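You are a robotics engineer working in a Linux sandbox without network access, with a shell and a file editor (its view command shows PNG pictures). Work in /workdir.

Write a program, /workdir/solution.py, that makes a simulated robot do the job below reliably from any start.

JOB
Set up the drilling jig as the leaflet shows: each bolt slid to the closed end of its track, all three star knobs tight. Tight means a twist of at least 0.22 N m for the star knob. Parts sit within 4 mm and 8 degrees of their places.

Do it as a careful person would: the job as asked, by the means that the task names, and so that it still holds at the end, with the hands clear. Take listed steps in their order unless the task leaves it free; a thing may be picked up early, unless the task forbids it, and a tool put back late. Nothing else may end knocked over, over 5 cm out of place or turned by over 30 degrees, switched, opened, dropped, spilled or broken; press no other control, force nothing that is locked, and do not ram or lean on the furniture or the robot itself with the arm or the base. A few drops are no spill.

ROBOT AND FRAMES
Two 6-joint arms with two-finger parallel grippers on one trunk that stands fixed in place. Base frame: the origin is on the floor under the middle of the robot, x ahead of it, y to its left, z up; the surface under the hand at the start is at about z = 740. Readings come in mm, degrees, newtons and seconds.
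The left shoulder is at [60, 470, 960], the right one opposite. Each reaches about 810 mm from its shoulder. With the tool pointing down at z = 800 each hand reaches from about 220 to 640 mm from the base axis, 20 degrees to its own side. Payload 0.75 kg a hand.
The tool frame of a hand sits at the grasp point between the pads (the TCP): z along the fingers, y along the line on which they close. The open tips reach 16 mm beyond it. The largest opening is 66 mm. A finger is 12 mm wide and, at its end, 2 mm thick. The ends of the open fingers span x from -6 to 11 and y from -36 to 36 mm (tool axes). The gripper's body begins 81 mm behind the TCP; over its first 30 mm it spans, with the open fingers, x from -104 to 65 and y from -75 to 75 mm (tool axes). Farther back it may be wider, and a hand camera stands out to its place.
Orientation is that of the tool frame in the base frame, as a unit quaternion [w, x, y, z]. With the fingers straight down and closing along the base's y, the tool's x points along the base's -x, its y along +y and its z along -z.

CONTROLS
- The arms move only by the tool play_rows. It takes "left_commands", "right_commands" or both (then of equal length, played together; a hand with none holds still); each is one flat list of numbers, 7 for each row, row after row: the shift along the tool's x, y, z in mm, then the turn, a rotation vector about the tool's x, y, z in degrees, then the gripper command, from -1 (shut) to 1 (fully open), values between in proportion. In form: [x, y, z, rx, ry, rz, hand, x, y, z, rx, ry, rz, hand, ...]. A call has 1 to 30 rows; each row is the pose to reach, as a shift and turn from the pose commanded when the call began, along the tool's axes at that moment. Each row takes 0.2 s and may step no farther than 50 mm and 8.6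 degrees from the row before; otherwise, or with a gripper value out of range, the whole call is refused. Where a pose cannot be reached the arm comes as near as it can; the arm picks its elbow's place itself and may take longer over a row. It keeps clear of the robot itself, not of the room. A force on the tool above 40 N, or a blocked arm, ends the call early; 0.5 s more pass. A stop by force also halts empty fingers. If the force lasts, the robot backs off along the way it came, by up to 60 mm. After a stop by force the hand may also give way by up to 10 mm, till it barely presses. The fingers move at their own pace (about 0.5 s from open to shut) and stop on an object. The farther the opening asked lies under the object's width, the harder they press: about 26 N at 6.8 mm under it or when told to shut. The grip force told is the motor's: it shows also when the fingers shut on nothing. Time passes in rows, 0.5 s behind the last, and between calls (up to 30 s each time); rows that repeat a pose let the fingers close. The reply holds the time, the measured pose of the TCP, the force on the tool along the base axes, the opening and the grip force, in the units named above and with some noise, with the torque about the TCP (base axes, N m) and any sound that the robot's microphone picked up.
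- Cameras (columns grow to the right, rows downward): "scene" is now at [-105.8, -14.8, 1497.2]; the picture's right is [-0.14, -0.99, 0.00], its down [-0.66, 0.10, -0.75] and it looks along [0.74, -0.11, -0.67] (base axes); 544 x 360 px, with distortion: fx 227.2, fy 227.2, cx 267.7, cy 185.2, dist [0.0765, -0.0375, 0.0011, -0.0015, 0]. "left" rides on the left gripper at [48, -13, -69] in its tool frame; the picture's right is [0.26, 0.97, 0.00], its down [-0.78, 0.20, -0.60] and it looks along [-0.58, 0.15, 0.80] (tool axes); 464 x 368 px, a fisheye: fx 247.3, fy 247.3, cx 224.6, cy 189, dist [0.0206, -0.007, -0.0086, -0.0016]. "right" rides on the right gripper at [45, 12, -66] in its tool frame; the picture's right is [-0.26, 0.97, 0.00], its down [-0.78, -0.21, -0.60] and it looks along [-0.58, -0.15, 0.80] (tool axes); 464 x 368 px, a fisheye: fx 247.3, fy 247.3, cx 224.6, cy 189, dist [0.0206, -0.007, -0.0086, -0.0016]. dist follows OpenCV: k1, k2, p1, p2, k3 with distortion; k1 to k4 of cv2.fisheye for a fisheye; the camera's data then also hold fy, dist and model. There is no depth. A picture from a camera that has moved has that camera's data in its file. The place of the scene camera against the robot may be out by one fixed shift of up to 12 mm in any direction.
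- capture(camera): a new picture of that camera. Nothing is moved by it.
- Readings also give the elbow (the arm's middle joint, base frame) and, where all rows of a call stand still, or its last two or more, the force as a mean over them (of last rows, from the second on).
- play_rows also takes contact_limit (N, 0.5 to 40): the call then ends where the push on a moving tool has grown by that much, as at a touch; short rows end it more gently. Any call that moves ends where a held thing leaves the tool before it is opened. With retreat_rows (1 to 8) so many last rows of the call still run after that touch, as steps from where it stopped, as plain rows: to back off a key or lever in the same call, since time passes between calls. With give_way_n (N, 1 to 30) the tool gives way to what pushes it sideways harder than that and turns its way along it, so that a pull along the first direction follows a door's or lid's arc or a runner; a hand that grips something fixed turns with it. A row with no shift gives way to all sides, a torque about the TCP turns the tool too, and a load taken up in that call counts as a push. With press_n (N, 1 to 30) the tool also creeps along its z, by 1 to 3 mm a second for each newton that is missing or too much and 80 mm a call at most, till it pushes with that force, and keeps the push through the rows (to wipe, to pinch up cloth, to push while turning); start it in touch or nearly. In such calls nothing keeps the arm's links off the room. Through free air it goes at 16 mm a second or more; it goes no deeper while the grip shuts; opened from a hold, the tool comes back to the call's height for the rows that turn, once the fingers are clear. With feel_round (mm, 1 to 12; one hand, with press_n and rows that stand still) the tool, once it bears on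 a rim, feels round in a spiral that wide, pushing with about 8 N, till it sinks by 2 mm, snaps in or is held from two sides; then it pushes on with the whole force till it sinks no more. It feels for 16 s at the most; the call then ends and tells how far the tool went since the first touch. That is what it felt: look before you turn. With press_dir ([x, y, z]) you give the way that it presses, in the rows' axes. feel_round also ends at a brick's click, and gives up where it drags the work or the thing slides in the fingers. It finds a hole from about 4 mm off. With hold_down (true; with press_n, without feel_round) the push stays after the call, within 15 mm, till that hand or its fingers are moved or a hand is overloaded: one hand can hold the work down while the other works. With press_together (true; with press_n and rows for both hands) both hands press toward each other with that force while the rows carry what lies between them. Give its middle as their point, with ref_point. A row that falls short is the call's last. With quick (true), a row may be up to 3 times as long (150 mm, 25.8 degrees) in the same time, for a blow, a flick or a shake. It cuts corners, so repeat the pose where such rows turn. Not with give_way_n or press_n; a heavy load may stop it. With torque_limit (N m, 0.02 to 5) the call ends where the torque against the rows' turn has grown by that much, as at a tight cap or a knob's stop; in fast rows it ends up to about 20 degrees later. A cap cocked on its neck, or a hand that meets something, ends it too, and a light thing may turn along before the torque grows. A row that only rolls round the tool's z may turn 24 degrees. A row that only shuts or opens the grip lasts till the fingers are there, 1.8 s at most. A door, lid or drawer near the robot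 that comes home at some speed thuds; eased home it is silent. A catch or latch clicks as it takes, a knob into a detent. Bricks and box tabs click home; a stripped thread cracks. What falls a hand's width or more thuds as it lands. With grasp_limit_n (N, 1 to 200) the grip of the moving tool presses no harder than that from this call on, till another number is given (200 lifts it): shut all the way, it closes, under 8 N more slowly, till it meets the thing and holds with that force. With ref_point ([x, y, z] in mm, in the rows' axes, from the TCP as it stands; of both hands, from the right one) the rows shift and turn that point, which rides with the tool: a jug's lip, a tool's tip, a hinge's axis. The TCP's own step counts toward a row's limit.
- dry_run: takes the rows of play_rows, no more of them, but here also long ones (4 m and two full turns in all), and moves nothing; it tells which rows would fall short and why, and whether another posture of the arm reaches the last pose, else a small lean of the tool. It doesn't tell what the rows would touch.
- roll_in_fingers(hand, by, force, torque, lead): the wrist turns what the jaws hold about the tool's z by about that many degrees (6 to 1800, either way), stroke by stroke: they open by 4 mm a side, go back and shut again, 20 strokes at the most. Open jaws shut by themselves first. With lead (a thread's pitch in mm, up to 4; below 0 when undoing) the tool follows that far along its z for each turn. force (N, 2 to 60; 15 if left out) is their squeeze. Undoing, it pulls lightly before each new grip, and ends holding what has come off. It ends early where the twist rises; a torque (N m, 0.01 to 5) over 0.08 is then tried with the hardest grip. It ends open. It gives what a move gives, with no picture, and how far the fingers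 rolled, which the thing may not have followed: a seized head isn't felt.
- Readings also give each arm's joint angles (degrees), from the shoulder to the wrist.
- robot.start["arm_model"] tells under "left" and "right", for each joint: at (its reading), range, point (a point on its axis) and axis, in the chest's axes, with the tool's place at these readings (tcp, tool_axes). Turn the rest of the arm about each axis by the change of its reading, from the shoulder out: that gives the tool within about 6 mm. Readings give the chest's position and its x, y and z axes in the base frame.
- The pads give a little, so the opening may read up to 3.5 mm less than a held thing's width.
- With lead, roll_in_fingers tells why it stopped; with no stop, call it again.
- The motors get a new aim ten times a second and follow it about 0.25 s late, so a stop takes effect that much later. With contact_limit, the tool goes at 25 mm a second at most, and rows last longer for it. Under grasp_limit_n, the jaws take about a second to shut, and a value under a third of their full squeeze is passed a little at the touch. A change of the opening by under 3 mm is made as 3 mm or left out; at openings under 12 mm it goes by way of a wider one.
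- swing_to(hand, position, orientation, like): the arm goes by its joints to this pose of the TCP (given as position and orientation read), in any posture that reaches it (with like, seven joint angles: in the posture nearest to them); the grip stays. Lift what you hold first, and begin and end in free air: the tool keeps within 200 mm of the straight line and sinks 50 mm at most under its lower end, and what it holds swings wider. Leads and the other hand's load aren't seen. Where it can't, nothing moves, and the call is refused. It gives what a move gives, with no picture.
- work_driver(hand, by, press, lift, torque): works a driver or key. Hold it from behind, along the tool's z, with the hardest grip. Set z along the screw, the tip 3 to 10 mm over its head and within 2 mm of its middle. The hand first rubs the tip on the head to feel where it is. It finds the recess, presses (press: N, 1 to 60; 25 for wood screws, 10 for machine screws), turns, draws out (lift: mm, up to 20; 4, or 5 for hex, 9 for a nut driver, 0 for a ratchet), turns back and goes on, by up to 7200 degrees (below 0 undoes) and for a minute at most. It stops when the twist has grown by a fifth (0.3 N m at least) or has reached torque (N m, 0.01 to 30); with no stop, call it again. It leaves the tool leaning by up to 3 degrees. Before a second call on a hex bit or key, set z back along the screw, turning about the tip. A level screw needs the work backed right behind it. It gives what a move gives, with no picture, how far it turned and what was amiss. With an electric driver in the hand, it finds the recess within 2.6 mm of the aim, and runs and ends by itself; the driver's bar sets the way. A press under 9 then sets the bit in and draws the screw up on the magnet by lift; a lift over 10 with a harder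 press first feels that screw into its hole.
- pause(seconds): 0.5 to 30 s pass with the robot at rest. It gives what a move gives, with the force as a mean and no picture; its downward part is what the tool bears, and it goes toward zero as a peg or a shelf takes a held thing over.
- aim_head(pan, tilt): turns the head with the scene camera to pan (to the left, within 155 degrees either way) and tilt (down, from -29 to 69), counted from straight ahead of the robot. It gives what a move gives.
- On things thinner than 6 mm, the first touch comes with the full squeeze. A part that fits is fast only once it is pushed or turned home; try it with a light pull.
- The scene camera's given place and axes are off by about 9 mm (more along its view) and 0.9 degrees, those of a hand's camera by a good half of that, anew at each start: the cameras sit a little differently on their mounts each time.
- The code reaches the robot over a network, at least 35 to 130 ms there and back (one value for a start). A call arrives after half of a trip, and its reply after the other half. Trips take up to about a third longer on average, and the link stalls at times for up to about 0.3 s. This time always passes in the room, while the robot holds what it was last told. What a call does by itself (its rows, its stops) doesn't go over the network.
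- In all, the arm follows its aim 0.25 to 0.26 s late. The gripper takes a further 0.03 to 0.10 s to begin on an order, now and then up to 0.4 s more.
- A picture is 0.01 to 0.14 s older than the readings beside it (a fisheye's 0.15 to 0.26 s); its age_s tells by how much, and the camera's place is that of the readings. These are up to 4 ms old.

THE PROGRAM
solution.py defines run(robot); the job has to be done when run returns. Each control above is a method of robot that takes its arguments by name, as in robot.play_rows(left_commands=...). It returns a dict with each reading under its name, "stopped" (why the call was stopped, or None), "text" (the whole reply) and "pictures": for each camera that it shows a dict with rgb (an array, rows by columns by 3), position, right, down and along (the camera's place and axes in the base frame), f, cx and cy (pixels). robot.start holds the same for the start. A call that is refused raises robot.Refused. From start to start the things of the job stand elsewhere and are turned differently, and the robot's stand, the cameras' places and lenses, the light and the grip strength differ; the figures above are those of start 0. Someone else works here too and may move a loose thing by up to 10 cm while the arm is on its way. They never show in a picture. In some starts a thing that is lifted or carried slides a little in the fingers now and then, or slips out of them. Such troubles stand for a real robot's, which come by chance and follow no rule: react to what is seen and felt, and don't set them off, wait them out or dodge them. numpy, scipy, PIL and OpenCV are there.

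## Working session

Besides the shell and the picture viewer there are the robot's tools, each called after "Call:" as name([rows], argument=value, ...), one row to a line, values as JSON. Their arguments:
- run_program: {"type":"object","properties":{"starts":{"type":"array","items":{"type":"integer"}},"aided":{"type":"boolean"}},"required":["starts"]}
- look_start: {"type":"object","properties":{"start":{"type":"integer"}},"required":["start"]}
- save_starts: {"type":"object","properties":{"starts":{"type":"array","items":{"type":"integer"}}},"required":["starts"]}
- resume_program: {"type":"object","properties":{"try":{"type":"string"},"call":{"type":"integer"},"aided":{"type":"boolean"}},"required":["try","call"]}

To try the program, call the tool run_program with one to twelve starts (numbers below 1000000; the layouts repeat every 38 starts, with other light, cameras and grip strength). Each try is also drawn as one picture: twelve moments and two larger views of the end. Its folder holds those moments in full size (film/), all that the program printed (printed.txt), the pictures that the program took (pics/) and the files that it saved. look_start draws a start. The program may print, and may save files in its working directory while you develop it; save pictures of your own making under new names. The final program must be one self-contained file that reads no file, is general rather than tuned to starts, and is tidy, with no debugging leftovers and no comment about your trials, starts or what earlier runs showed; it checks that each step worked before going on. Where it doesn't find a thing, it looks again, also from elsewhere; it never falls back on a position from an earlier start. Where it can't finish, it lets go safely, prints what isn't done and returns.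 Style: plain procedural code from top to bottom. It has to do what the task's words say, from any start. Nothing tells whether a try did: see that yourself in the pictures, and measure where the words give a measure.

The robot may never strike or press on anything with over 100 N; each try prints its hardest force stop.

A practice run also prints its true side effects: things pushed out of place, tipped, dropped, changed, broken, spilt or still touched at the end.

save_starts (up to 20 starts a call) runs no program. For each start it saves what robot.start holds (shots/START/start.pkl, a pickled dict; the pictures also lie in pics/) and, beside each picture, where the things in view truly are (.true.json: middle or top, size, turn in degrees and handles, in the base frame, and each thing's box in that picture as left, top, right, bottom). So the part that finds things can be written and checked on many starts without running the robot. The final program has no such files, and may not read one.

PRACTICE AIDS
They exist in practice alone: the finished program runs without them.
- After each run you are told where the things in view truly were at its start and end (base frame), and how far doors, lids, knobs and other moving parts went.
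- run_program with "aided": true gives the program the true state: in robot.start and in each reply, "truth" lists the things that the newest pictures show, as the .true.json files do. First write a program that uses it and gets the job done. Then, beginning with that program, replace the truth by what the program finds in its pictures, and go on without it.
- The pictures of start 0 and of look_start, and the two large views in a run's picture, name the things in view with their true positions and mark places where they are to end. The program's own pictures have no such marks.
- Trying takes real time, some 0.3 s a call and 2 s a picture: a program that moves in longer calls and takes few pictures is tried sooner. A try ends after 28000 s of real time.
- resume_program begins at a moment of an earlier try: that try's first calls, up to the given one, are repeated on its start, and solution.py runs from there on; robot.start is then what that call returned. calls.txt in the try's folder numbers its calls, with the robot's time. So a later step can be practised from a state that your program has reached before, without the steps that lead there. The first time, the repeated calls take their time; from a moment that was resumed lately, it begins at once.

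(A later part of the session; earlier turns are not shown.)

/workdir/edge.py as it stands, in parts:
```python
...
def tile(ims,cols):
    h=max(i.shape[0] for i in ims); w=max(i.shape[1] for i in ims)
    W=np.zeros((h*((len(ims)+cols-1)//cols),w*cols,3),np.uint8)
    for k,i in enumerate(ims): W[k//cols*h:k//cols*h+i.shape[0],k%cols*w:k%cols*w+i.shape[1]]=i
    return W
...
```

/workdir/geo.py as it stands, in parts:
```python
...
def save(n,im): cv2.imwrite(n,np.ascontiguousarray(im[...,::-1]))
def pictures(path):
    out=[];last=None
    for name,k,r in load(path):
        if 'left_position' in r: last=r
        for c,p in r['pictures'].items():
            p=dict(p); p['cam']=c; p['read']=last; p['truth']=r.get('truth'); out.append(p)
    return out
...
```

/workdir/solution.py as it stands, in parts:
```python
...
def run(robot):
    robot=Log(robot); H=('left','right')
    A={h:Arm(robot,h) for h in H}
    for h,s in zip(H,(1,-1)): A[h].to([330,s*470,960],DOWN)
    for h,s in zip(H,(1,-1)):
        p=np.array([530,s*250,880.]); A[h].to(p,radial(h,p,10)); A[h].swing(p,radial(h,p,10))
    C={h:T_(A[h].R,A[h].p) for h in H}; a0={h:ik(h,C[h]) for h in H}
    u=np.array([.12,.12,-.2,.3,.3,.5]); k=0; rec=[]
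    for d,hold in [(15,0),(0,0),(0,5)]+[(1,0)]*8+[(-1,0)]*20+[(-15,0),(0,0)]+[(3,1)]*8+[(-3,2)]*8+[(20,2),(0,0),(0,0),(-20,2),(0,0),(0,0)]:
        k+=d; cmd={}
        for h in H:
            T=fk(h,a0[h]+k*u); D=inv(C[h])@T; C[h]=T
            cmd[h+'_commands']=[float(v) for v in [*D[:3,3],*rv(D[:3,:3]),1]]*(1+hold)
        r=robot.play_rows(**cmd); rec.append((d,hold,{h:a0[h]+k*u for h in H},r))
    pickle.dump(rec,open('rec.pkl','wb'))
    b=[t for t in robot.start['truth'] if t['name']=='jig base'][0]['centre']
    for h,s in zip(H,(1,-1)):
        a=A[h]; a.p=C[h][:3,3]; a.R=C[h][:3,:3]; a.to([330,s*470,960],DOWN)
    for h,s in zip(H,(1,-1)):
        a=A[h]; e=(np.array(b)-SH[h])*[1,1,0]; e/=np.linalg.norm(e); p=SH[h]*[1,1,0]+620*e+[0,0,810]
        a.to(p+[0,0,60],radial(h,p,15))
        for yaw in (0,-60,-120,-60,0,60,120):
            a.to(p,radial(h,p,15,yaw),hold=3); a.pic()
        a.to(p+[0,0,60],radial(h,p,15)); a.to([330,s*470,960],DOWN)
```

```bash
cd /workdir; cat geo.py; cat edge.py; cat t2.py t3.py t7.py
```

```text
import numpy as np, cv2
from scipy.spatial.transform import Rotation as Rot
from dev import *
def T_(R=np.eye(3),p=(0,0,0)):
    T=np.eye(4); T[:3,:3]=R; T[:3,3]=p; return T
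inv=np.linalg.inv
def ap(T,P): return np.asarray(P)@T[:3,:3].T+T[:3,3]
def campose(pic):
    R=np.array([pic['right'],pic['down'],pic['along']]).T
    u,_,v=np.linalg.svd(R); return T_(u@v,pic['position'])
def project(pic,P):
    x,y,z=P[...,0],P[...,1],P[...,2]; k=pic['dist']
    if pic['model']=='fisheye':
        r=np.hypot(x,y)+1e-9; t=np.minimum(np.arctan2(r,z),1.35); t2=t*t
        s=t*(1+t2*(k[0]+t2*(k[1]+t2*(k[2]+t2*k[3]))))/r
        u,v=x*s,y*s
    else:
        a,b=x/z,y/z; r2=np.minimum(a*a+b*b,3); s=1+r2*(k[0]+r2*(k[1]+r2*k[4]))
        u=a*s+2*k[2]*a*b+k[3]*(r2+2*a*a); v=b*s+k[2]*(r2+2*b*b)+2*k[3]*a*b
    return np.stack([pic['f']*u+pic['cx'],pic['fy']*v+pic['cy']],-1)
def rays(pic,uv):
    uv=np.asarray(uv,float); a=(uv[...,0]-pic['cx'])/pic['f']; b=(uv[...,1]-pic['cy'])/pic['fy']; k=pic['dist']
    if pic['model']=='fisheye':
        d=np.hypot(a,b)+1e-9; t=d.copy()
        for _ in range(8):
            t2=np.minimum(t*t,1.8); t=d/(1+t2*(k[0]+t2*(k[1]+t2*(k[2]+t2*k[3]))))
        return np.stack([a/d*np.sin(t),b/d*np.sin(t),np.cos(t)],-1)
    x,y=a.copy(),b.copy()
    for _ in range(10):
        r2=x*x+y*y; s=1+r2*(k[0]+r2*(k[1]+r2*k[4]))
        x,y=(a-2*k[2]*x*y-k[3]*(r2+2*x*x))/s,(b-k[2]*(r2+2*y*y)-2*k[3]*x*y)/s
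    D=np.stack([x,y,np.ones_like(x)],-1); return D/np.linalg.norm(D,axis=-1,keepdims=True)
def rectify(pic,Tco,o,eu,ev,ur,vr,res):
    U,V=np.meshgrid(np.arange(ur[0],ur[1],res),np.arange(vr[1],vr[0],-res))
    P=np.array(o)+U[...,None]*np.array(eu)+V[...,None]*np.array(ev)
    uv=project(pic,ap(Tco,P)).astype(np.float32)
    return cv2.remap(pic['rgb'],uv[...,0],uv[...,1],cv2.INTER_CUBIC)
def grid(im,ur,vr,res,step,alpha=.35):
    g=im.copy()
    for u in np.arange(np.ceil(ur[0]/step)*step,ur[1],step):
        x=int(round((u-ur[0])/res)); cv2.line(g,(x,0),(x,im.shape[0]),(0,0,255),1); cv2.putText(g,'%g'%u,(x+2,10),0,.4,(0,255,0))
    for v in np.arange(np.ceil(vr[0]/step)*step,vr[1],step):
        y=int(round((vr[1]-v)/res)); cv2.line(g,(0,y),(im.shape[1],y),(0,0,255),1); cv2.putText(g,'%g'%v,(0,y-2),0,.4,(0,255,0))
    return cv2.addWeighted(g,alpha,im,1-alpha,0)
def save(n,im): cv2.imwrite(n,np.ascontiguousarray(im[...,::-1]))
def pictures(path):
    out=[];last=None
    for name,k,r in load(path):
        if 'left_position' in r: last=r
        for c,p in r['pictures'].items():
            p=dict(p); p['cam']=c; p['read']=last; p['truth']=r.get('truth'); out.append(p)
    return out
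def pnp(pic,P,uv,T0):
    from scipy.optimize import least_squares
    def mk(x): return T_(Rot.from_rotvec(x[:3]).as_matrix(),x[3:])@T0
    s=least_squares(lambda x:(project(pic,ap(mk(x),P))-uv).ravel(),np.zeros(6),x_scale=[.01]*3+[1]*3)
    return mk(s.x),s.fun
from geo import *
BRIGHT=(1,0,0); WOOD=(.5,1.2,0); YELLOW=(.15,1.5,0); ANY=(0,0,0); RED=(0,0,1.2)
def prepare(pic):
    if 'gx' in pic: return pic
    im=cv2.GaussianBlur(pic['rgb'].astype(np.float32),(0,0),.7)
    mean=cv2.GaussianBlur(im,(0,0),3)+25
    mix=np.array([[1/3,1/3,1/3],[.5,.5,-1],[1,-1,0]],np.float32)
    for k,(a,b) in (('gx',(1,0)),('gy',(0,1))):
        pic[k]=(cv2.Sobel(im,cv2.CV_32F,a,b,ksize=3)/8/mean)@mix.T
    h,w=im.shape[:2]
    free=np.ones((h,w),np.uint8)
    if pic['model']=='fisheye':
        Y,X=np.mgrid[:h,:w]; free[np.hypot(X-pic['cx'],Y-pic['cy'])>252]=0
        dark=(cv2.GaussianBlur(im,(0,0),1).max(2)<75).astype(np.uint8)
        n,lab,st,_=cv2.connectedComponentsWithStats(cv2.morphologyEx(dark,cv2.MORPH_OPEN,np.ones((5,5))))
        for i in range(1,n):
            if st[i,4]>5000: free[lab==i]=0
        free=cv2.erode(free,np.ones((7,7)))
    free[:2]=free[-2:]=0; free[:,:2]=free[:,-2:]=0
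    pic['free']=free.astype(np.float32)
    return pic
def box(x0,x1,y0,y1,z0,z1):
    return np.array([[-1,0,0,-x0],[1,0,0,x1],[0,-1,0,-y0],[0,1,0,y1],[0,0,-1,-z0],[0,0,1,z1]],float)
def hidden(P,eye,solids,eps=.3):
    D=eye-P; L=np.linalg.norm(D,axis=1); D=D/L[:,None]; out=np.zeros(len(P),bool)
    for S in solids:
        a=D@S[:,:3].T; b=S[:,3]-eps-P@S[:,:3].T
        t=b/np.where(np.abs(a)<1e-9,1e-9,a)
        lo=np.where(a<=-1e-9,t,0).max(1); hi=np.where(a>-1e-9,t,1e9).min(1)
        out|=np.maximum(lo,0)<np.minimum(hi,L)
    return out
class Model:
    def __init__(s): s.P=[];s.T=[];s.S=[];s.W=[];s.solids=[];s.tag=[]
    def line(s,a,b,side,kind,n,tag=''):
        a,b=np.array(a,float),np.array(b,float)
        for t in (np.arange(n)+.5)/n:
            s.P.append(a+(b-a)*t); s.T.append((b-a)/n); s.S.append(side); s.W.append(kind); s.tag.append(tag)
    def ring(s,c,r,sign,kind,n,tag=''):
        for a in np.arange(n)*2*np.pi/n:
            e=np.array([np.cos(a),np.sin(a),0])
            s.P.append(np.array(c)+r*e); s.T.append(np.array([-e[1],e[0],0])*2*np.pi*r/n); s.S.append(sign*e); s.W.append(kind); s.tag.append(tag)
    def done(s):
        s.P,s.T,s.S,s.W,s.tag=map(np.array,(s.P,s.T,s.S,s.W,s.tag)); return s
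def look(img,uv): return cv2.remap(img,uv[...,0].astype(np.float32),uv[...,1].astype(np.float32),cv2.INTER_LINEAR)
def visible(pic,m,T):
    P=ap(T,m.P); uv=project(pic,P)
    t=project(pic,ap(T,m.P+m.T))-uv; ln=np.linalg.norm(t,axis=1)+1e-9
    n=np.stack([-t[:,1],t[:,0]],1)/ln[:,None]
    sd=project(pic,ap(T,m.P+.3*m.S))-uv
    n*=np.where((n*sd).sum(1)<0,-1,1)[:,None]
    ok=(look(pic['free'],uv[None])[0]>.9)&(P[:,2]>5)&~hidden(m.P,inv(T)[:3,3],m.solids)
    i=np.nonzero(ok)[0]
    return i,uv[i],n[i],np.minimum(ln[i]/4,1.5)
def search(pic,uv,n,W,reach):
    s=np.arange(-np.ceil(2*reach)-1,np.ceil(2*reach)+2)*.5
    q=uv[:,None]+s[None,:,None]*n[:,None]
    gx,gy=look(pic['gx'],q),look(pic['gy'],q)
    d=gx*n[:,0,None,None]+gy*n[:,1,None,None]; t=gy*n[:,0,None,None]-gx*n[:,1,None,None]
    signed=W.any(1)[:,None]
    e=np.where(signed,(d*W[:,None]).sum(2),np.linalg.norm(d,axis=2))
    c=np.where(signed,np.abs((t*W[:,None]).sum(2)),np.linalg.norm(t,axis=2))
    g=np.maximum(e-1.2*c,0)*(look(pic['free'],q)>.5)
    peak=(e[:,1:-1]>=e[:,:-2])&(e[:,1:-1]>e[:,2:])
    sc=peak*(g/(g+.06))[:,1:-1]*np.exp(-(s[1:-1]/reach)**2)
    k=sc.argmax(1)+1; j=np.arange(len(k))
    a,b,c=e[j,k-1],e[j,k],e[j,k+1]
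    off=s[k]+.5*np.clip(.5*(a-c)/np.minimum(a-2*b+c,-1e-9),-.5,.5)
    gg=g[j,k]*(sc.max(1)>0)
    return off,gg*gg/(gg*gg+.025**2)
def bundle(terms,x0,prior,reaches,verbose=False,start=None):
    "terms(x) -> list of (pic, model, T)"
    x=np.array(x0 if start is None else start,float); prior=np.asarray(prior,float)
    for reach in reaches:
        tt=terms(x); obs=[]
        for pic,m,T in tt:
            i,uv,n,w=visible(pic,m,T)
            if len(i): off,q=search(pic,uv,n,m.W[i],reach)
            else: off=q=w
            obs.append((i,uv,n,off,w*q,w))
        def res(tt): return np.concatenate([((project(p,ap(T,m.P[o[0]]))-o[1])*o[2]).sum(1)-o[3] for (p,m,T),o in zip(tt,obs)])
        r0=res(tt); J=np.stack([(res(terms(x+.02*np.eye(len(x))[k]))-r0)/.02 for k in range(len(x))],1)
        w0=np.concatenate([o[4] for o in obs]); d=np.zeros(len(x))
        for sc in np.geomspace(reach/2,max(.35,reach/8),6):
            r=r0+J@d; w=w0/(1+(r/sc)**2)/max(sc,.5)**2/8
            H=J.T@(J*w[:,None])+np.diag(1/prior**2)
            d=np.linalg.solve(H,-J.T@(w*r0)-(x-x0)/prior**2)
        x+=d; r=r0+J@d
        fit=(w0*np.exp(-r**2/1.)).sum()/np.concatenate([o[5] for o in obs]).sum()
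        if verbose: print(reach,round(fit,3))
    return x,fit,np.sqrt(np.diag(inv(H)))
def draw(pic,mts,scale=2,crop=None):
    im=cv2.resize(pic['rgb'],None,fx=scale,fy=scale,interpolation=cv2.INTER_CUBIC)
    for m,T in mts:
        i,uv,n,w=visible(pic,m,T)
        for u in uv: cv2.circle(im,tuple(np.round((u+.5)*scale-.5).astype(int)),1,(0,255,0) if scale>1.5 else (0,0,255),-1 if scale>2.5 else 0)
    if crop: im=im[int(crop[1]*scale):int(crop[3]*scale),int(crop[0]*scale):int(crop[2]*scale)]
    return im[::-1,::-1] if pic['model']=='fisheye' else im
def tile(ims,cols):
    h=max(i.shape[0] for i in ims); w=max(i.shape[1] for i in ims)
    W=np.zeros((h*((len(ims)+cols-1)//cols),w*cols,3),np.uint8)
    for k,i in enumerate(ims): W[k//cols*h:k//cols*h+i.shape[0],k%cols*w:k%cols*w+i.shape[1]]=i
    return W
def nudge(x,at=(0,0,0)):
    R=Rot.from_rotvec(x[3:6],degrees=True).as_matrix(); return T_(R,x[:3]+np.array(at)-R@at)
def toolpose(r,h): return T_(rmat(r[h+'_orientation']),r[h+'_position'])
from edge import *
from functools import lru_cache
P=pictures('runs/007_start1')
B=T_(rz(-90),[555,80,740])
D0=dict(ta=-100,tb=100,tw=9.5,sw=4.5,end=78,pu=20,pv=-40,pw=26,ph=26,nw=44,nh=15,pd=9)
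@lru_cache(50)
def base(vals):
    d=type('D',(),dict(zip(D0,vals))); m=Model(); z=26
    m.solids=[box(-150,150,-100,100,0,z-d.pd),box(-150,d.pu-d.nw,-100,100,0,z),box(d.pu+d.nw,150,-100,100,0,z),box(-150,150,-100,d.pv-d.ph,0,z),box(-150,150,d.pv+d.ph,100,0,z)]
    for s in (-1,1):
        m.line([s*150,-100,z],[s*150,100,z],[-s,0,0],BRIGHT,50)
        for t in (d.ta,d.tb):
            m.line([t+s*d.tw,-98,z],[t+s*d.tw,d.end,z],[s,0,0],YELLOW,45)
            m.line([t+s*d.sw,-90,z],[t+s*d.sw,d.end,z],[s,0,0],ANY,30)
        m.line([d.pu-d.pw,d.pv+s*d.ph,z],[d.pu+d.pw,d.pv+s*d.ph,z],[0,s,0],BRIGHT,16)
        m.line([d.pu+s*d.nw,d.pv-d.nh,z],[d.pu+s*d.nw,d.pv+d.nh,z],[s,0,0],BRIGHT,10)
        for k in (-1,1):
            m.line([d.pu+s*d.pw,d.pv+k*d.nh,z],[d.pu+s*d.pw,d.pv+k*d.ph,z],[s,0,0],BRIGHT,4)
            m.line([d.pu+s*d.pw,d.pv+k*d.nh,z],[d.pu+s*d.nw,d.pv+k*d.nh,z],[0,k,0],BRIGHT,6)
        m.line([d.pu-d.pw,d.pv+s*d.ph,z-d.pd],[d.pu+d.pw,d.pv+s*d.ph,z-d.pd],[0,-s,0],BRIGHT,16)
    m.line([-150,100,z],[150,100,z],[0,-1,0],BRIGHT,75)
    for a,b in ((-150,-112),(-88,88),(112,150)): m.line([a,-100,z],[b,-100,z],[0,1,0],BRIGHT,(b-a)//4)
    for t in (d.ta,d.tb): m.line([t-d.sw,d.end,z],[t+d.sw,d.end,z],[0,1,0],BRIGHT,4)
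    return m.done()
if __name__=='__main__':
    ids=[10,11,12,13,14,15,16]
    for i in ids: prepare(P[i])
    def camT(p,x):
        tool=toolpose(p['read'],p['cam']); return inv(nudge(x,tool[:3,3])@campose(p))
    m=base(tuple(D0.values())); X=[]
    for i in ids:
        p=P[i]; best=None; rng=np.random.default_rng(0)
        for k in range(12):
            x0=rng.normal(size=6)*([3]*3+[1.5]*3)*(k>0)
            x,f,sd=bundle(lambda x:[(p,m,camT(p,x)@B)],x0,[6]*3+[4]*3,[20,12,8,5,3,2])
            if best is None or f>best[1]: best=x,f
        print(i,best); X.append(best[0])
    n=len(ids)
    x,f,sd=bundle(lambda x:[(P[i],base(tuple(x[6*n:])),camT(P[i],x[6*k:6*k+6])@B) for k,i in enumerate(ids)],np.r_[np.ravel(X),list(D0.values())],([6]*3+[4]*3)*n+[10]*len(D0),[10,8,6,5,4,3,2,2],True)
    print(x[:6*n].reshape(-1,6)); print({k:round(float(v),2) for k,v in zip(D0,x[6*n:])},sd[6*n:])
    pickle.dump({i:camT(P[i],x[6*k:6*k+6])@B for k,i in enumerate(ids)},open('tmp/baseT.pkl','wb'))
    save('tmp/a.png',tile([draw(P[i],[(base(tuple(x[6*n:])),camT(P[i],x[6*k:6*k+6])@B)],1.5) for k,i in enumerate(ids) if i!=10],3))
from edge import *
from functools import lru_cache
P=pictures('runs/007_start1')
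B=T_(rz(180),[500,-169,749])
D0=dict(y0=-40.5,y1=-12,y2=40.5,hf=18,ty=-26,tw=9.5,sw=4.3,end=-55,ha=-100,hb=100,hy=18,hr=5,fl=150,fr=150)
@lru_cache(50)
def fence(vals):
    d=type('D',(),dict(zip(D0,vals))); m=Model(); z=32
    m.solids=[box(-150,150,d.y0,d.y1,0,z),box(-d.fl,d.fr,d.y1-1,d.y2,0,d.hf)]
    m.line([-150,d.y0,z],[150,d.y0,z],[0,1,0],BRIGHT,75)
    m.line([-150,d.y1,z],[150,d.y1,z],[0,-1,0],BRIGHT,75)
    m.line([-d.fl,d.y1,d.hf],[d.fr,d.y1,d.hf],[0,1,0],BRIGHT,75)
    m.line([-d.fl,d.y2,d.hf],[d.fr,d.y2,d.hf],[0,-1,0],BRIGHT,75)
    m.line([-150,d.y0,z],[-150,d.y1,z],[1,0,0],BRIGHT,10)
    m.line([-d.fl,d.y1,d.hf],[-d.fl,d.y2,d.hf],[1,0,0],BRIGHT,15)
    m.line([d.fr,d.y1,d.hf],[d.fr,d.y2,d.hf],[-1,0,0],BRIGHT,15)
    m.line([150,d.y0,z],[150,d.ty-d.tw,z],[-1,0,0],BRIGHT,3)
    m.line([150,d.y1,z],[150,d.ty+d.tw,z],[-1,0,0],BRIGHT,3)
    m.line([150,d.y0,0],[150,d.y2,0],[0,0,1],(0,.7,1),20)
    m.line([150,d.y0,0],[150,d.y0,z],[0,1,0],ANY,10)
    m.line([d.fr,d.y2,0],[d.fr,d.y2,d.hf],[0,1,0],ANY,6)
    m.line([-150,d.y2,0],[150,d.y2,0],[0,0,1],(0,.7,1),50)
    for s in (-1,1):
        m.line([d.end,d.ty+s*d.tw,z],[148,d.ty+s*d.tw,z],[0,s,0],WOOD,50)
        m.line([d.end,d.ty+s*d.sw,z],[140,d.ty+s*d.sw,z],[0,s,0],ANY,30)
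    m.line([d.end,d.ty-d.sw,z],[d.end,d.ty+d.sw,z],[-1,0,0],BRIGHT,4)
    for h in (d.ha,d.hb): m.ring([h,d.hy,d.hf],d.hr,1,BRIGHT,16)
    return m.done()
if __name__=='__main__':
    ids=[17,22,25,26,27,28]
    for i in ids: prepare(P[i])
    def camT(p,x):
        tool=toolpose(p['read'],p['cam']); return inv(nudge(x,tool[:3,3])@campose(p))
    m=fence(tuple(D0.values())); X=[]
    for i in ids:
        p=P[i]; best=None; rng=np.random.default_rng(0)
        for k in range(22):
            x0=rng.normal(size=6)*([4]*3+[1.5]*3)*(k>0)
            x,f,sd=bundle(lambda x:[(p,m,camT(p,x)@B)],x0,[6]*3+[4]*3,[20,12,8,5,3,2])
            if best is None or f>best[1]: best=x,f
        print(i,best); X.append(best[0])
    n=len(ids)
    x,f,sd=bundle(lambda x:[(P[i],fence(tuple(x[6*n:])),camT(P[i],x[6*k:6*k+6])@B) for k,i in enumerate(ids)],np.r_[np.ravel(X),list(D0.values())],([6]*3+[4]*3)*n+[.01,10,.01]+[10]*(len(D0)-3),[14,12,10,10,8,6,5,4,3,2,2],False)
    print(f,x[:6*n].reshape(-1,6)); print({k:round(float(v),2) for k,v in zip(D0,x[6*n:])},sd[6*n:])
    TT={i:camT(P[i],x[6*k:6*k+6])@B for k,i in enumerate(ids)}
    save('tmp/a.png',tile([draw(P[i],[(fence(tuple(x[6*n:])),TT[i])],1.5) for k,i in enumerate(ids)],3))
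    TB=pickle.load(open('tmp/baseT.pkl','rb')); ims=[]
    a=(-46,-6),(10,38),.08; ims.append(grid(rectify(P[28],TT[28],[150,0,0],[0,1,0],[0,0,1],*a),*a,5,.2))
    a=(-46,-6),(-155,-127),.08; ims.append(grid(rectify(P[27],TT[27],[0,0,32],[0,1,0],[-1,0,0],*a),*a,5,.2))
    a=(-120,-80),(4,32),.08
    for i in (10,11): ims.append(grid(rectify(prepare(P[i]),TB[i],[0,-100,0],[1,0,0],[0,0,1],*a),*a,5,.2))
    a=(-120,-80),(-108,-80),.08
    for i in (11,12): ims.append(grid(rectify(prepare(P[i]),TB[i],[0,0,26],[1,0,0],[0,1,0],*a),*a,5,.2))
    save('tmp/b.png',tile(ims,3))
from kin import *
import glob
np.set_printoptions(precision=2)
def jac(h,a):
    T=fk(h,a); J=np.zeros((6,6))
    for j in range(6):
        U=fk(h,a+1e-3*np.eye(6)[j]); J[:3,j]=(U-T)[:3,3]/1e-3; J[3:,j]=rv(U[:3,:3]@T[:3,:3].T)/1e-3
    return J
for n,D in enumerate(sorted(glob.glob(sys.argv[1]+'*'))):
    rec=pickle.load(open(D+'/rec.pkl','rb'))
    for h in ('left','right'):
        lag=np.array([c[h]-ik(h,toolpose(r,h)) for d,ho,c,r in rec]); tau=[]
        for d,ho,c,r in rec:
            J=jac(h,c[h]); tau.append(J[:3].T@r[h+'_ft_force']*180/np.pi/1000+J[3:].T@r[h+'_ft_torque'])
        tau=np.array(tau)
        print(D,h,'kp',np.array([np.polyfit(lag[:,j],tau[:,j],1)[0] for j in range(6)]),'up',lag[4:11].mean(0),lag[4:11].std(0),'down',lag[24:31].mean(0),lag[24:31].std(0))
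        if n==0 and h=='left':
            for (d,ho,c,r),l in zip(rec,lag): print(d,ho,l,end=';')
            print()
```

```bash
cd /workdir; sed -i 's/\[(15,0),(0,0),(0,5)\]/[(8,0),(7,0),(0,0),(0,5)]/; s/\[(-15,0),(0,0)\]/[(-8,0),(-7,0),(0,0)]/; s/\[(20,2),(0,0),(0,0),(-20,2),(0,0),(0,0)\]/[(9,2),(0,0),(0,0),(-9,2),(0,0),(0,0)]/' solution.py; sed -i 's/lag\[4:11\]/lag[5:12]/g; s/lag\[24:31\]/lag[25:32]/g' t7.py; ls runs; ls start0/pics
```

```text
002_start1
004_start0
005_start0
006_start1
007_start1
008_start13
008_start19
008_start7
009_start1
009_start24
000_left.json
000_left.png
000_right.json
000_right.png
000_scene.json
000_scene.png
```

Call:
run_program(starts=[1,7], aided=true)

```text
start 1: the program ran to its end; ended at 138 s after 99 calls; force stops 0; side effects: none; picture: runs/010_start1/film.png
truly, at the start (base frame, mm): jig base middle [555.0, 80.0, 753.0], turned -90.0 degrees; backing insert middle [445.0, -380.0, 745.0], turned 4.0 degrees; jig fence middle [500.0, -169.0, 765.0], turned 180.0 degrees; fence stop middle [516.0, -296.0, 760.0], turned 159.0 degrees; track bolt middle [411.0, 339.0, 769.0], turned -32.0 degrees; track bolt middle [456.0, 385.0, 769.0], turned 44.0 degrees; track bolt middle [590.0, 322.0, 769.0], turned -90.0 degrees; star knob middle [442.0, 292.0, 767.0], turned 83.0 degrees; star knob middle [515.0, 398.0, 767.0], turned 90.0 degrees; star knob middle [574.0, 396.0, 767.0], turned 67.0 degrees; knob board middle [515.0, 360.0, 744.0], turned -90.0 degrees
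truly, at the end (base frame, mm): jig base middle [555.0, 80.0, 753.0], turned -90.0 degrees; backing insert middle [445.0, -380.0, 745.0], turned 4.0 degrees; jig fence middle [500.0, -169.0, 765.0], turned 180.0 degrees; fence stop middle [516.0, -296.0, 760.0], turned 159.0 degrees; track bolt middle [411.0, 339.0, 769.0], turned -32.0 degrees; track bolt middle [456.0, 385.0, 769.0], turned 44.0 degrees; track bolt middle [590.0, 322.0, 769.0], turned -90.0 degrees; star knob middle [442.0, 292.0, 767.0], turned 83.0 degrees; star knob middle [515.0, 398.0, 767.0], turned 90.0 degrees; star knob middle [574.0, 396.0, 767.0], turned 67.0 degrees; knob board middle [515.0, 360.0, 744.0], turned -90.0 degrees; fence board middle [500.0, -220.0, 761.0], turned -90.0 degrees

start 7: the program ran to its end; ended at 136 s after 99 calls; force stops 0; side effects: none; picture: runs/010_start7/film.png
truly, at the start (base frame, mm): jig base middle [555.0, 80.0, 753.0], turned -90.0 degrees; backing insert middle [375.0, -261.0, 754.0], turned 157.0 degrees; jig fence middle [500.0, -169.0, 765.0], turned 180.0 degrees; fence stop middle [455.0, -350.0, 751.0], turned 70.0 degrees; track bolt middle [369.0, 403.0, 745.0], turned -6.0 degrees; track bolt middle [515.0, 323.0, 769.0], turned -90.0 degrees; track bolt middle [590.0, 346.0, 769.0], turned -76.0 degrees; star knob middle [427.0, 330.0, 767.0], turned -86.0 degrees; star knob middle [499.0, 385.0, 767.0], turned 134.0 degrees; star knob middle [617.0, 429.0, 767.0], turned 65.0 degrees; knob board middle [515.0, 360.0, 744.0], turned -90.0 degrees; fence board middle [500.0, -220.0, 761.0], turned -90.0 degrees
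truly, at the end (base frame, mm): jig base middle [555.0, 80.0, 753.0], turned -90.0 degrees; backing insert middle [375.0, -261.0, 754.0], turned 157.0 degrees; jig fence middle [500.0, -169.0, 765.0], turned 180.0 degrees; fence stop middle [455.0, -350.0, 751.0], turned 70.0 degrees; track bolt middle [369.0, 403.0, 745.0], turned -6.0 degrees; track bolt middle [515.0, 323.0, 769.0], turned -90.0 degrees; track bolt middle [590.0, 346.0, 769.0], turned -76.0 degrees; star knob middle [427.0, 330.0, 767.0], turned -86.0 degrees; star knob middle [499.0, 385.0, 767.0], turned 134.0 degrees; star knob middle [617.0, 429.0, 767.0], turned 65.0 degrees; knob board middle [515.0, 360.0, 744.0], turned -90.0 degrees; fence board middle [500.0, -220.0, 761.0], turned -90.0 degrees
```

View /workdir/start0/pics/000_scene.png

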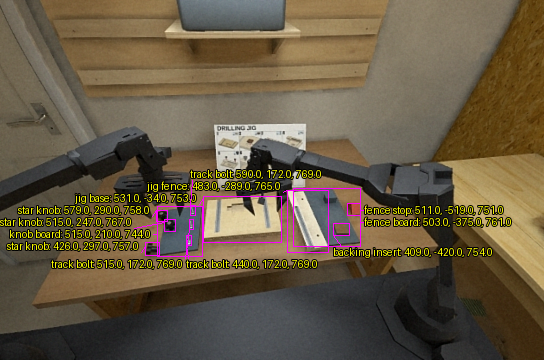

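```bash
cd /workdir; python t7.py runs/010; cat t6.py; cat tab.py; cat mont.py
```

```text
runs/010_start1 left kp [-0.6   0.23 -5.08 -0.63  1.47 -0.27] up [ 0.29 -0.47 -0.99  0.21 -0.02  0.22] [0.06 0.07 0.12 0.1  0.17 0.12] down [-0.23 -1.99 -0.15 -0.13 -0.11 -0.15] [0.1  0.07 0.12 0.19 0.13 0.25]
8 0 [ 0.31 -0.21 -1.37  0.34  0.23  0.46];7 0 [ 0.26 -0.5  -0.89  0.27 -0.19  0.2 ];0 0 [ 0.26 -0.61 -0.67  0.17 -0.42  0.12];0 5 [ 0.19 -0.54 -0.77  0.28 -0.25  0.01];1 0 [ 0.29 -0.43 -0.92  0.19  0.2   0.19];1 0 [ 0.17 -0.48 -0.97  0.36  0.07 -0.02];1 0 [ 0.29 -0.49 -1.02  0.2   0.07  0.43];1 0 [ 0.26 -0.42 -0.99  0.22 -0.16  0.25];1 0 [ 0.26 -0.36 -1.07  0.31  0.08  0.23];1 0 [ 0.31 -0.61 -0.74  0.23 -0.38  0.19];1 0 [ 0.35 -0.46 -0.96  0.14  0.14  0.26];1 0 [ 0.36 -0.43 -1.15  0.02  0.05  0.19];-1 0 [ 0.21 -0.67 -0.71 -0.18 -0.14 -0.13];-1 0 [ 0.07 -0.68 -0.71  0.22 -0.07 -0.29];-1 0 [-0.03 -0.85 -0.42 -0.12 -0.32 -0.28];-1 0 [-0.13 -0.94 -0.37 -0.17  0.21 -0.34];-1 0 [-0.26 -1.16 -0.18 -0.24 -0.1  -0.21];-1 0 [-0.35 -1.21 -0.16  0.03 -0.02 -0.39];-1 0 [-0.32 -1.36  0.12 -0.18 -0.39 -0.19];-1 0 [-0.42 -1.42 -0.16  0.09  0.03 -0.61];-1 0 [-0.38 -1.55 -0.68 -0.03  0.46 -0.39];-1 0 [-0.28 -1.68 -0.45 -0.26  0.12 -0.1 ];-1 0 [-0.27 -1.73 -0.4  -0.21 -0.07 -0.12];-1 0 [-0.35 -1.89 -0.25  0.07 -0.1  -0.36];-1 0 [-0.25 -1.93 -0.19 -0.33 -0.12  0.  ];-1 0 [-0.38 -2.03 -0.04  0.1  -0.17 -0.46];-1 0 [-0.17 -2.1  -0.02 -0.32 -0.15  0.02];-1 0 [-0.28 -2.02 -0.05  0.1  -0.18 -0.42];-1 0 [-0.24 -1.92 -0.32 -0.18 -0.   -0.17];-1 0 [-0.33 -1.86 -0.34 -0.09  0.15 -0.09];-1 0 [-0.04 -2.01 -0.11 -0.45 -0.29  0.32];-1 0 [-0.17 -1.98 -0.14 -0.04 -0.15 -0.28];-8 0 [-0.17 -2.   -0.16 -0.09 -0.01 -0.46];-7 0 [-0.25 -2.08  0.1  -0.11 -0.37 -0.54];0 0 [-0.22 -1.9  -0.26 -0.09  0.07 -0.07];3 1 [ 0.16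 -1.51 -0.86 -0.1   0.2   0.43];3 1 [ 0.34 -1.19 -0.96 -0.12  0.11  0.34];3 1 [ 0.11 -0.77 -0.93  0.19 -0.24  0.05];3 1 [ 0.3  -0.42 -1.35  0.03  0.48  0.11];3 1 [ 0.4  -0.29 -1.12 -0.24  0.07  0.71];3 1 [ 0.13 -0.28 -1.26  0.49  0.23  0.12];3 1 [ 0.34 -0.51 -0.95  0.11  0.01  0.35];3 1 [ 0.34 -0.44 -1.13 -0.06  0.29  0.52];-3 2 [-0.04 -0.94 -0.28 -0.16 -0.37 -0.51];-3 2 [-0.33 -1.21 -0.22  0.04  0.04 -0.15];-3 2 [-0.37 -1.52 -0.05  0.14 -0.19 -0.46];-3 2 [-0.14 -1.87 -0.18 -0.08 -0.1  -0.25];-3 2 [-0.23 -1.89 -0.13 -0.19 -0.24 -0.34];-3 2 [-0.25 -1.87 -0.2   0.01 -0.09 -0.17];-3 2 [-0.31 -1.79 -0.24 -0.31 -0.11 -0.04];-3 2 [-0.11 -1.86 -0.15 -0.24 -0.1   0.  ];9 2 [ 0.24 -0.71 -1.28  0.3   0.09  0.12];0 0 [ 0.23 -0.73 -1.21  0.3   0.03  0.11];0 0 [ 0.22 -0.74 -1.17  0.3   0.    0.1 ];-9 2 [-0.25 -1.8  -0.22  0.12 -0.25 -0.2 ];0 0 [-0.2  -1.79 -0.2  -0.03 -0.3  -0.07];0 0 [-0.19 -1.78 -0.23 -0.03 -0.29 -0.07];
runs/010_start1 right kp [-0.31  0.33 -4.72 -0.58  2.28 -0.27] up [ 0.29 -0.47 -1.11  0.07  0.16  0.46] [0.06 0.07 0.11 0.14 0.15 0.13] down [-0.29 -1.89 -0.23  0.06  0.01 -0.5 ] [0.06 0.05 0.1  0.06 0.13 0.19]
runs/010_start7 left kp [-0.73 -0.05 -4.43 -0.86  0.75 -0.32] up [ 0.21 -0.47 -1.    0.18  0.12  0.2 ] [0.07 0.07 0.17 0.14 0.24 0.14] down [-0.26 -1.97 -0.21 -0.24 -0.12 -0.2 ] [0.05 0.09 0.14 0.16 0.21 0.14]
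runs/010_start7 right kp [-0.55  0.28 -4.41 -0.76  4.   -0.29] up [ 0.3  -0.38 -1.27  0.22  0.36  0.3 ] [0.05 0.09 0.14 0.06 0.16 0.11] down [-0.3  -1.98 -0.11 -0.2  -0.12 -0.13] [0.04 0.06 0.14 0.06 0.14 0.13]
from kin import *
from scipy.optimize import least_squares
np.set_printoptions(precision=1)
out=pickle.load(open('tmp/cal.pkl','rb'))
def model(h,a,x):
    T=fk(h,a+x[:6]+np.r_[0,x[14]*(np.sin(np.radians(a[1]+11))+np.sin(np.radians(a[1]+a[2]))),x[15]*np.sin(np.radians(a[1]+a[2])),0,x[16]*np.sin(np.radians(a[1]+a[2]+a[4])),0])@T_(rx(x[17])@ry(x[18]),x[11:14])
    return nudge(np.r_[x[6:11],0],SH[h])@T
for name,pri in (('joints',[3]*6+[1e-3]*13),('+shift',[3]*6+[15]*3+[1e-3]*10),('+sag',[3]*6+[15]*3+[1e-3]*5+[1]*3+[1e-3]*2),('+tool',[3]*6+[1e-3]*5+[15]*3+[1e-3]*3+[2]*2),('all',[3]*6+[15]*3+[1]*2+[10]*3+[1]*3+[2]*2)):
  print(name)
  for s in (7,13,19):
    for h in ('left','right'):
        D=[o for o in out if o[0]==s and o[1]==h and o[5]>.7 and o[2] not in (6,7,8,9,10)]
        def err(x): return np.array([np.r_[(model(h,o[3],x)-o[4])[:3,3],rv(model(h,o[3],x)[:3,:3]@o[4][:3,:3].T)] for o in D])
        W=np.array([1/(o[6]+[.2]*3+[.05]*3) if 0 else 1/(o[6]+np.array([.3]*3+[.08]*3)) for o in D])
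        r=least_squares(lambda x:np.r_[(err(x)*W).ravel(),x/pri],np.zeros(19)); e=err(r.x)
        print(' ',s,h,len(D),'chi %.2f'%np.sqrt(((e*W)**2).mean()),'max %.1f %.1f'%(np.abs(e[:,:3]).max(),np.abs(e[:,3:]).max()),r.x[np.array(pri)>.01] if name!='joints' else '')
import json,sys,glob
for s in map(int,sys.argv[1:]):
    seen={}
    for c in ('scene','left','right'):
        for t in json.load(open(f'shots/{s}/pics/000_{c}.true.json'))['things']:
            seen[(t['name'],tuple(t['centre']))]=t
    print('start',s)
    for k,t in seen.items():
        print('  ',t['name'].ljust(15),t['centre'],t['size'],'yaw',t['yaw'],'tilt',t['tilt'], {a:b for a,b in t.items() if a not in ('name','centre','size','yaw','tilt','box','foot_top_z')} or '')
import sys
from PIL import Image, ImageDraw
# mont.py out scale cols rot files...
out,sc,cols,rot=sys.argv[1],float(sys.argv[2]),int(sys.argv[3]),int(sys.argv[4])
fs=sys.argv[5:]
ims=[Image.open(f).convert('RGB') for f in fs]
ims=[m.rotate(rot) if 'scene' not in f else m for m,f in zip(ims,fs)]
ims=[m.resize((int(m.width*sc),int(m.height*sc)),Image.LANCZOS) for m in ims]
w=max(m.width for m in ims);h=max(m.height for m in ims)
W=Image.new('RGB',(w*cols,h*((len(ims)+cols-1)//cols)))
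for i,m in enumerate(ims):
    ImageDraw.Draw(m).text((3,3),fs[i].split('/')[-1],fill=(0,255,0))
    W.paste(m,((i%cols)*w,(i//cols)*h))
W.save(out)
```

```bash
cd /workdir; ls runs/007_start1/pics | grep png | tr '\n' ' '; python mont.py tmp/a.png 1 3 180 runs/007_start1/pics/*_left.png 2>/dev/null; python - <<'E'
from geo import *
P=pictures('runs/007_start1')
save('tmp/a.png',tile([P[i]['rgb'][::-1,::-1] for i in (3,4,5,6,7,8)],3)) if 0 else None
from edge import tile
save('tmp/a.png',tile([P[i]['rgb'][::-1,::-1] for i in (3,4,5,6,7,8,9,18,19,20,21,23)],3))
for i in (3,4,5,6,7,8,9,18,19,20,21,22,23,24): print(i,P[i]['cam'],P[i]['read'][P[i]['cam']+'_position'],np.array(P[i]['along']).round(2).tolist())
E
```

```text
000_left.png 000_right.png 000_scene.png 002_left.png 004_left.png 007_left.png 009_left.png 011_left.png 014_left.png 017_left.png 019_left.png 022_left.png 024_left.png 027_left.png 029_left.png 031_left.png 034_left.png 039_right.png 041_right.png 044_right.png 046_right.png 049_right.png 052_right.png 056_right.png 060_right.png 062_right.png 064_right.png 067_right.png 071_right.png 073_scene.png 3 left [467.3, 328.2, 900.4] [0.57, 0.15, -0.81]
4 left [402.8, 344.4, 827.3] [0.57, 0.15, -0.81]
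5 left [365.2, 337.6, 794.0] [0.98, 0.15, -0.15]
6 left [437.0, 382.3, 815.9] [0.82, 0.15, -0.56]
7 left [496.8, 391.0, 815.2] [0.57, 0.15, -0.81]
8 left [442.5, 288.7, 811.1] [0.57, 0.15, -0.81]
9 left [404.1, 177.4, 805.2] [0.98, 0.15, -0.15]
18 right [422.0, -381.5, 802.7] [0.58, -0.16, -0.8]
19 right [405.0, -384.1, 779.2] [0.98, -0.16, -0.15]
20 right [487.1, -300.6, 818.2] [0.57, -0.16, -0.8]
21 right [469.8, -299.8, 792.2] [0.98, -0.16, -0.15]
22 right [517.4, -330.3, 806.1] [0.3, 0.77, -0.57]
23 right [516.3, -281.3, 818.1] [-0.03, -0.73, -0.68]
24 right [558.3, -282.6, 825.8] [0.57, -0.17, -0.8]
```

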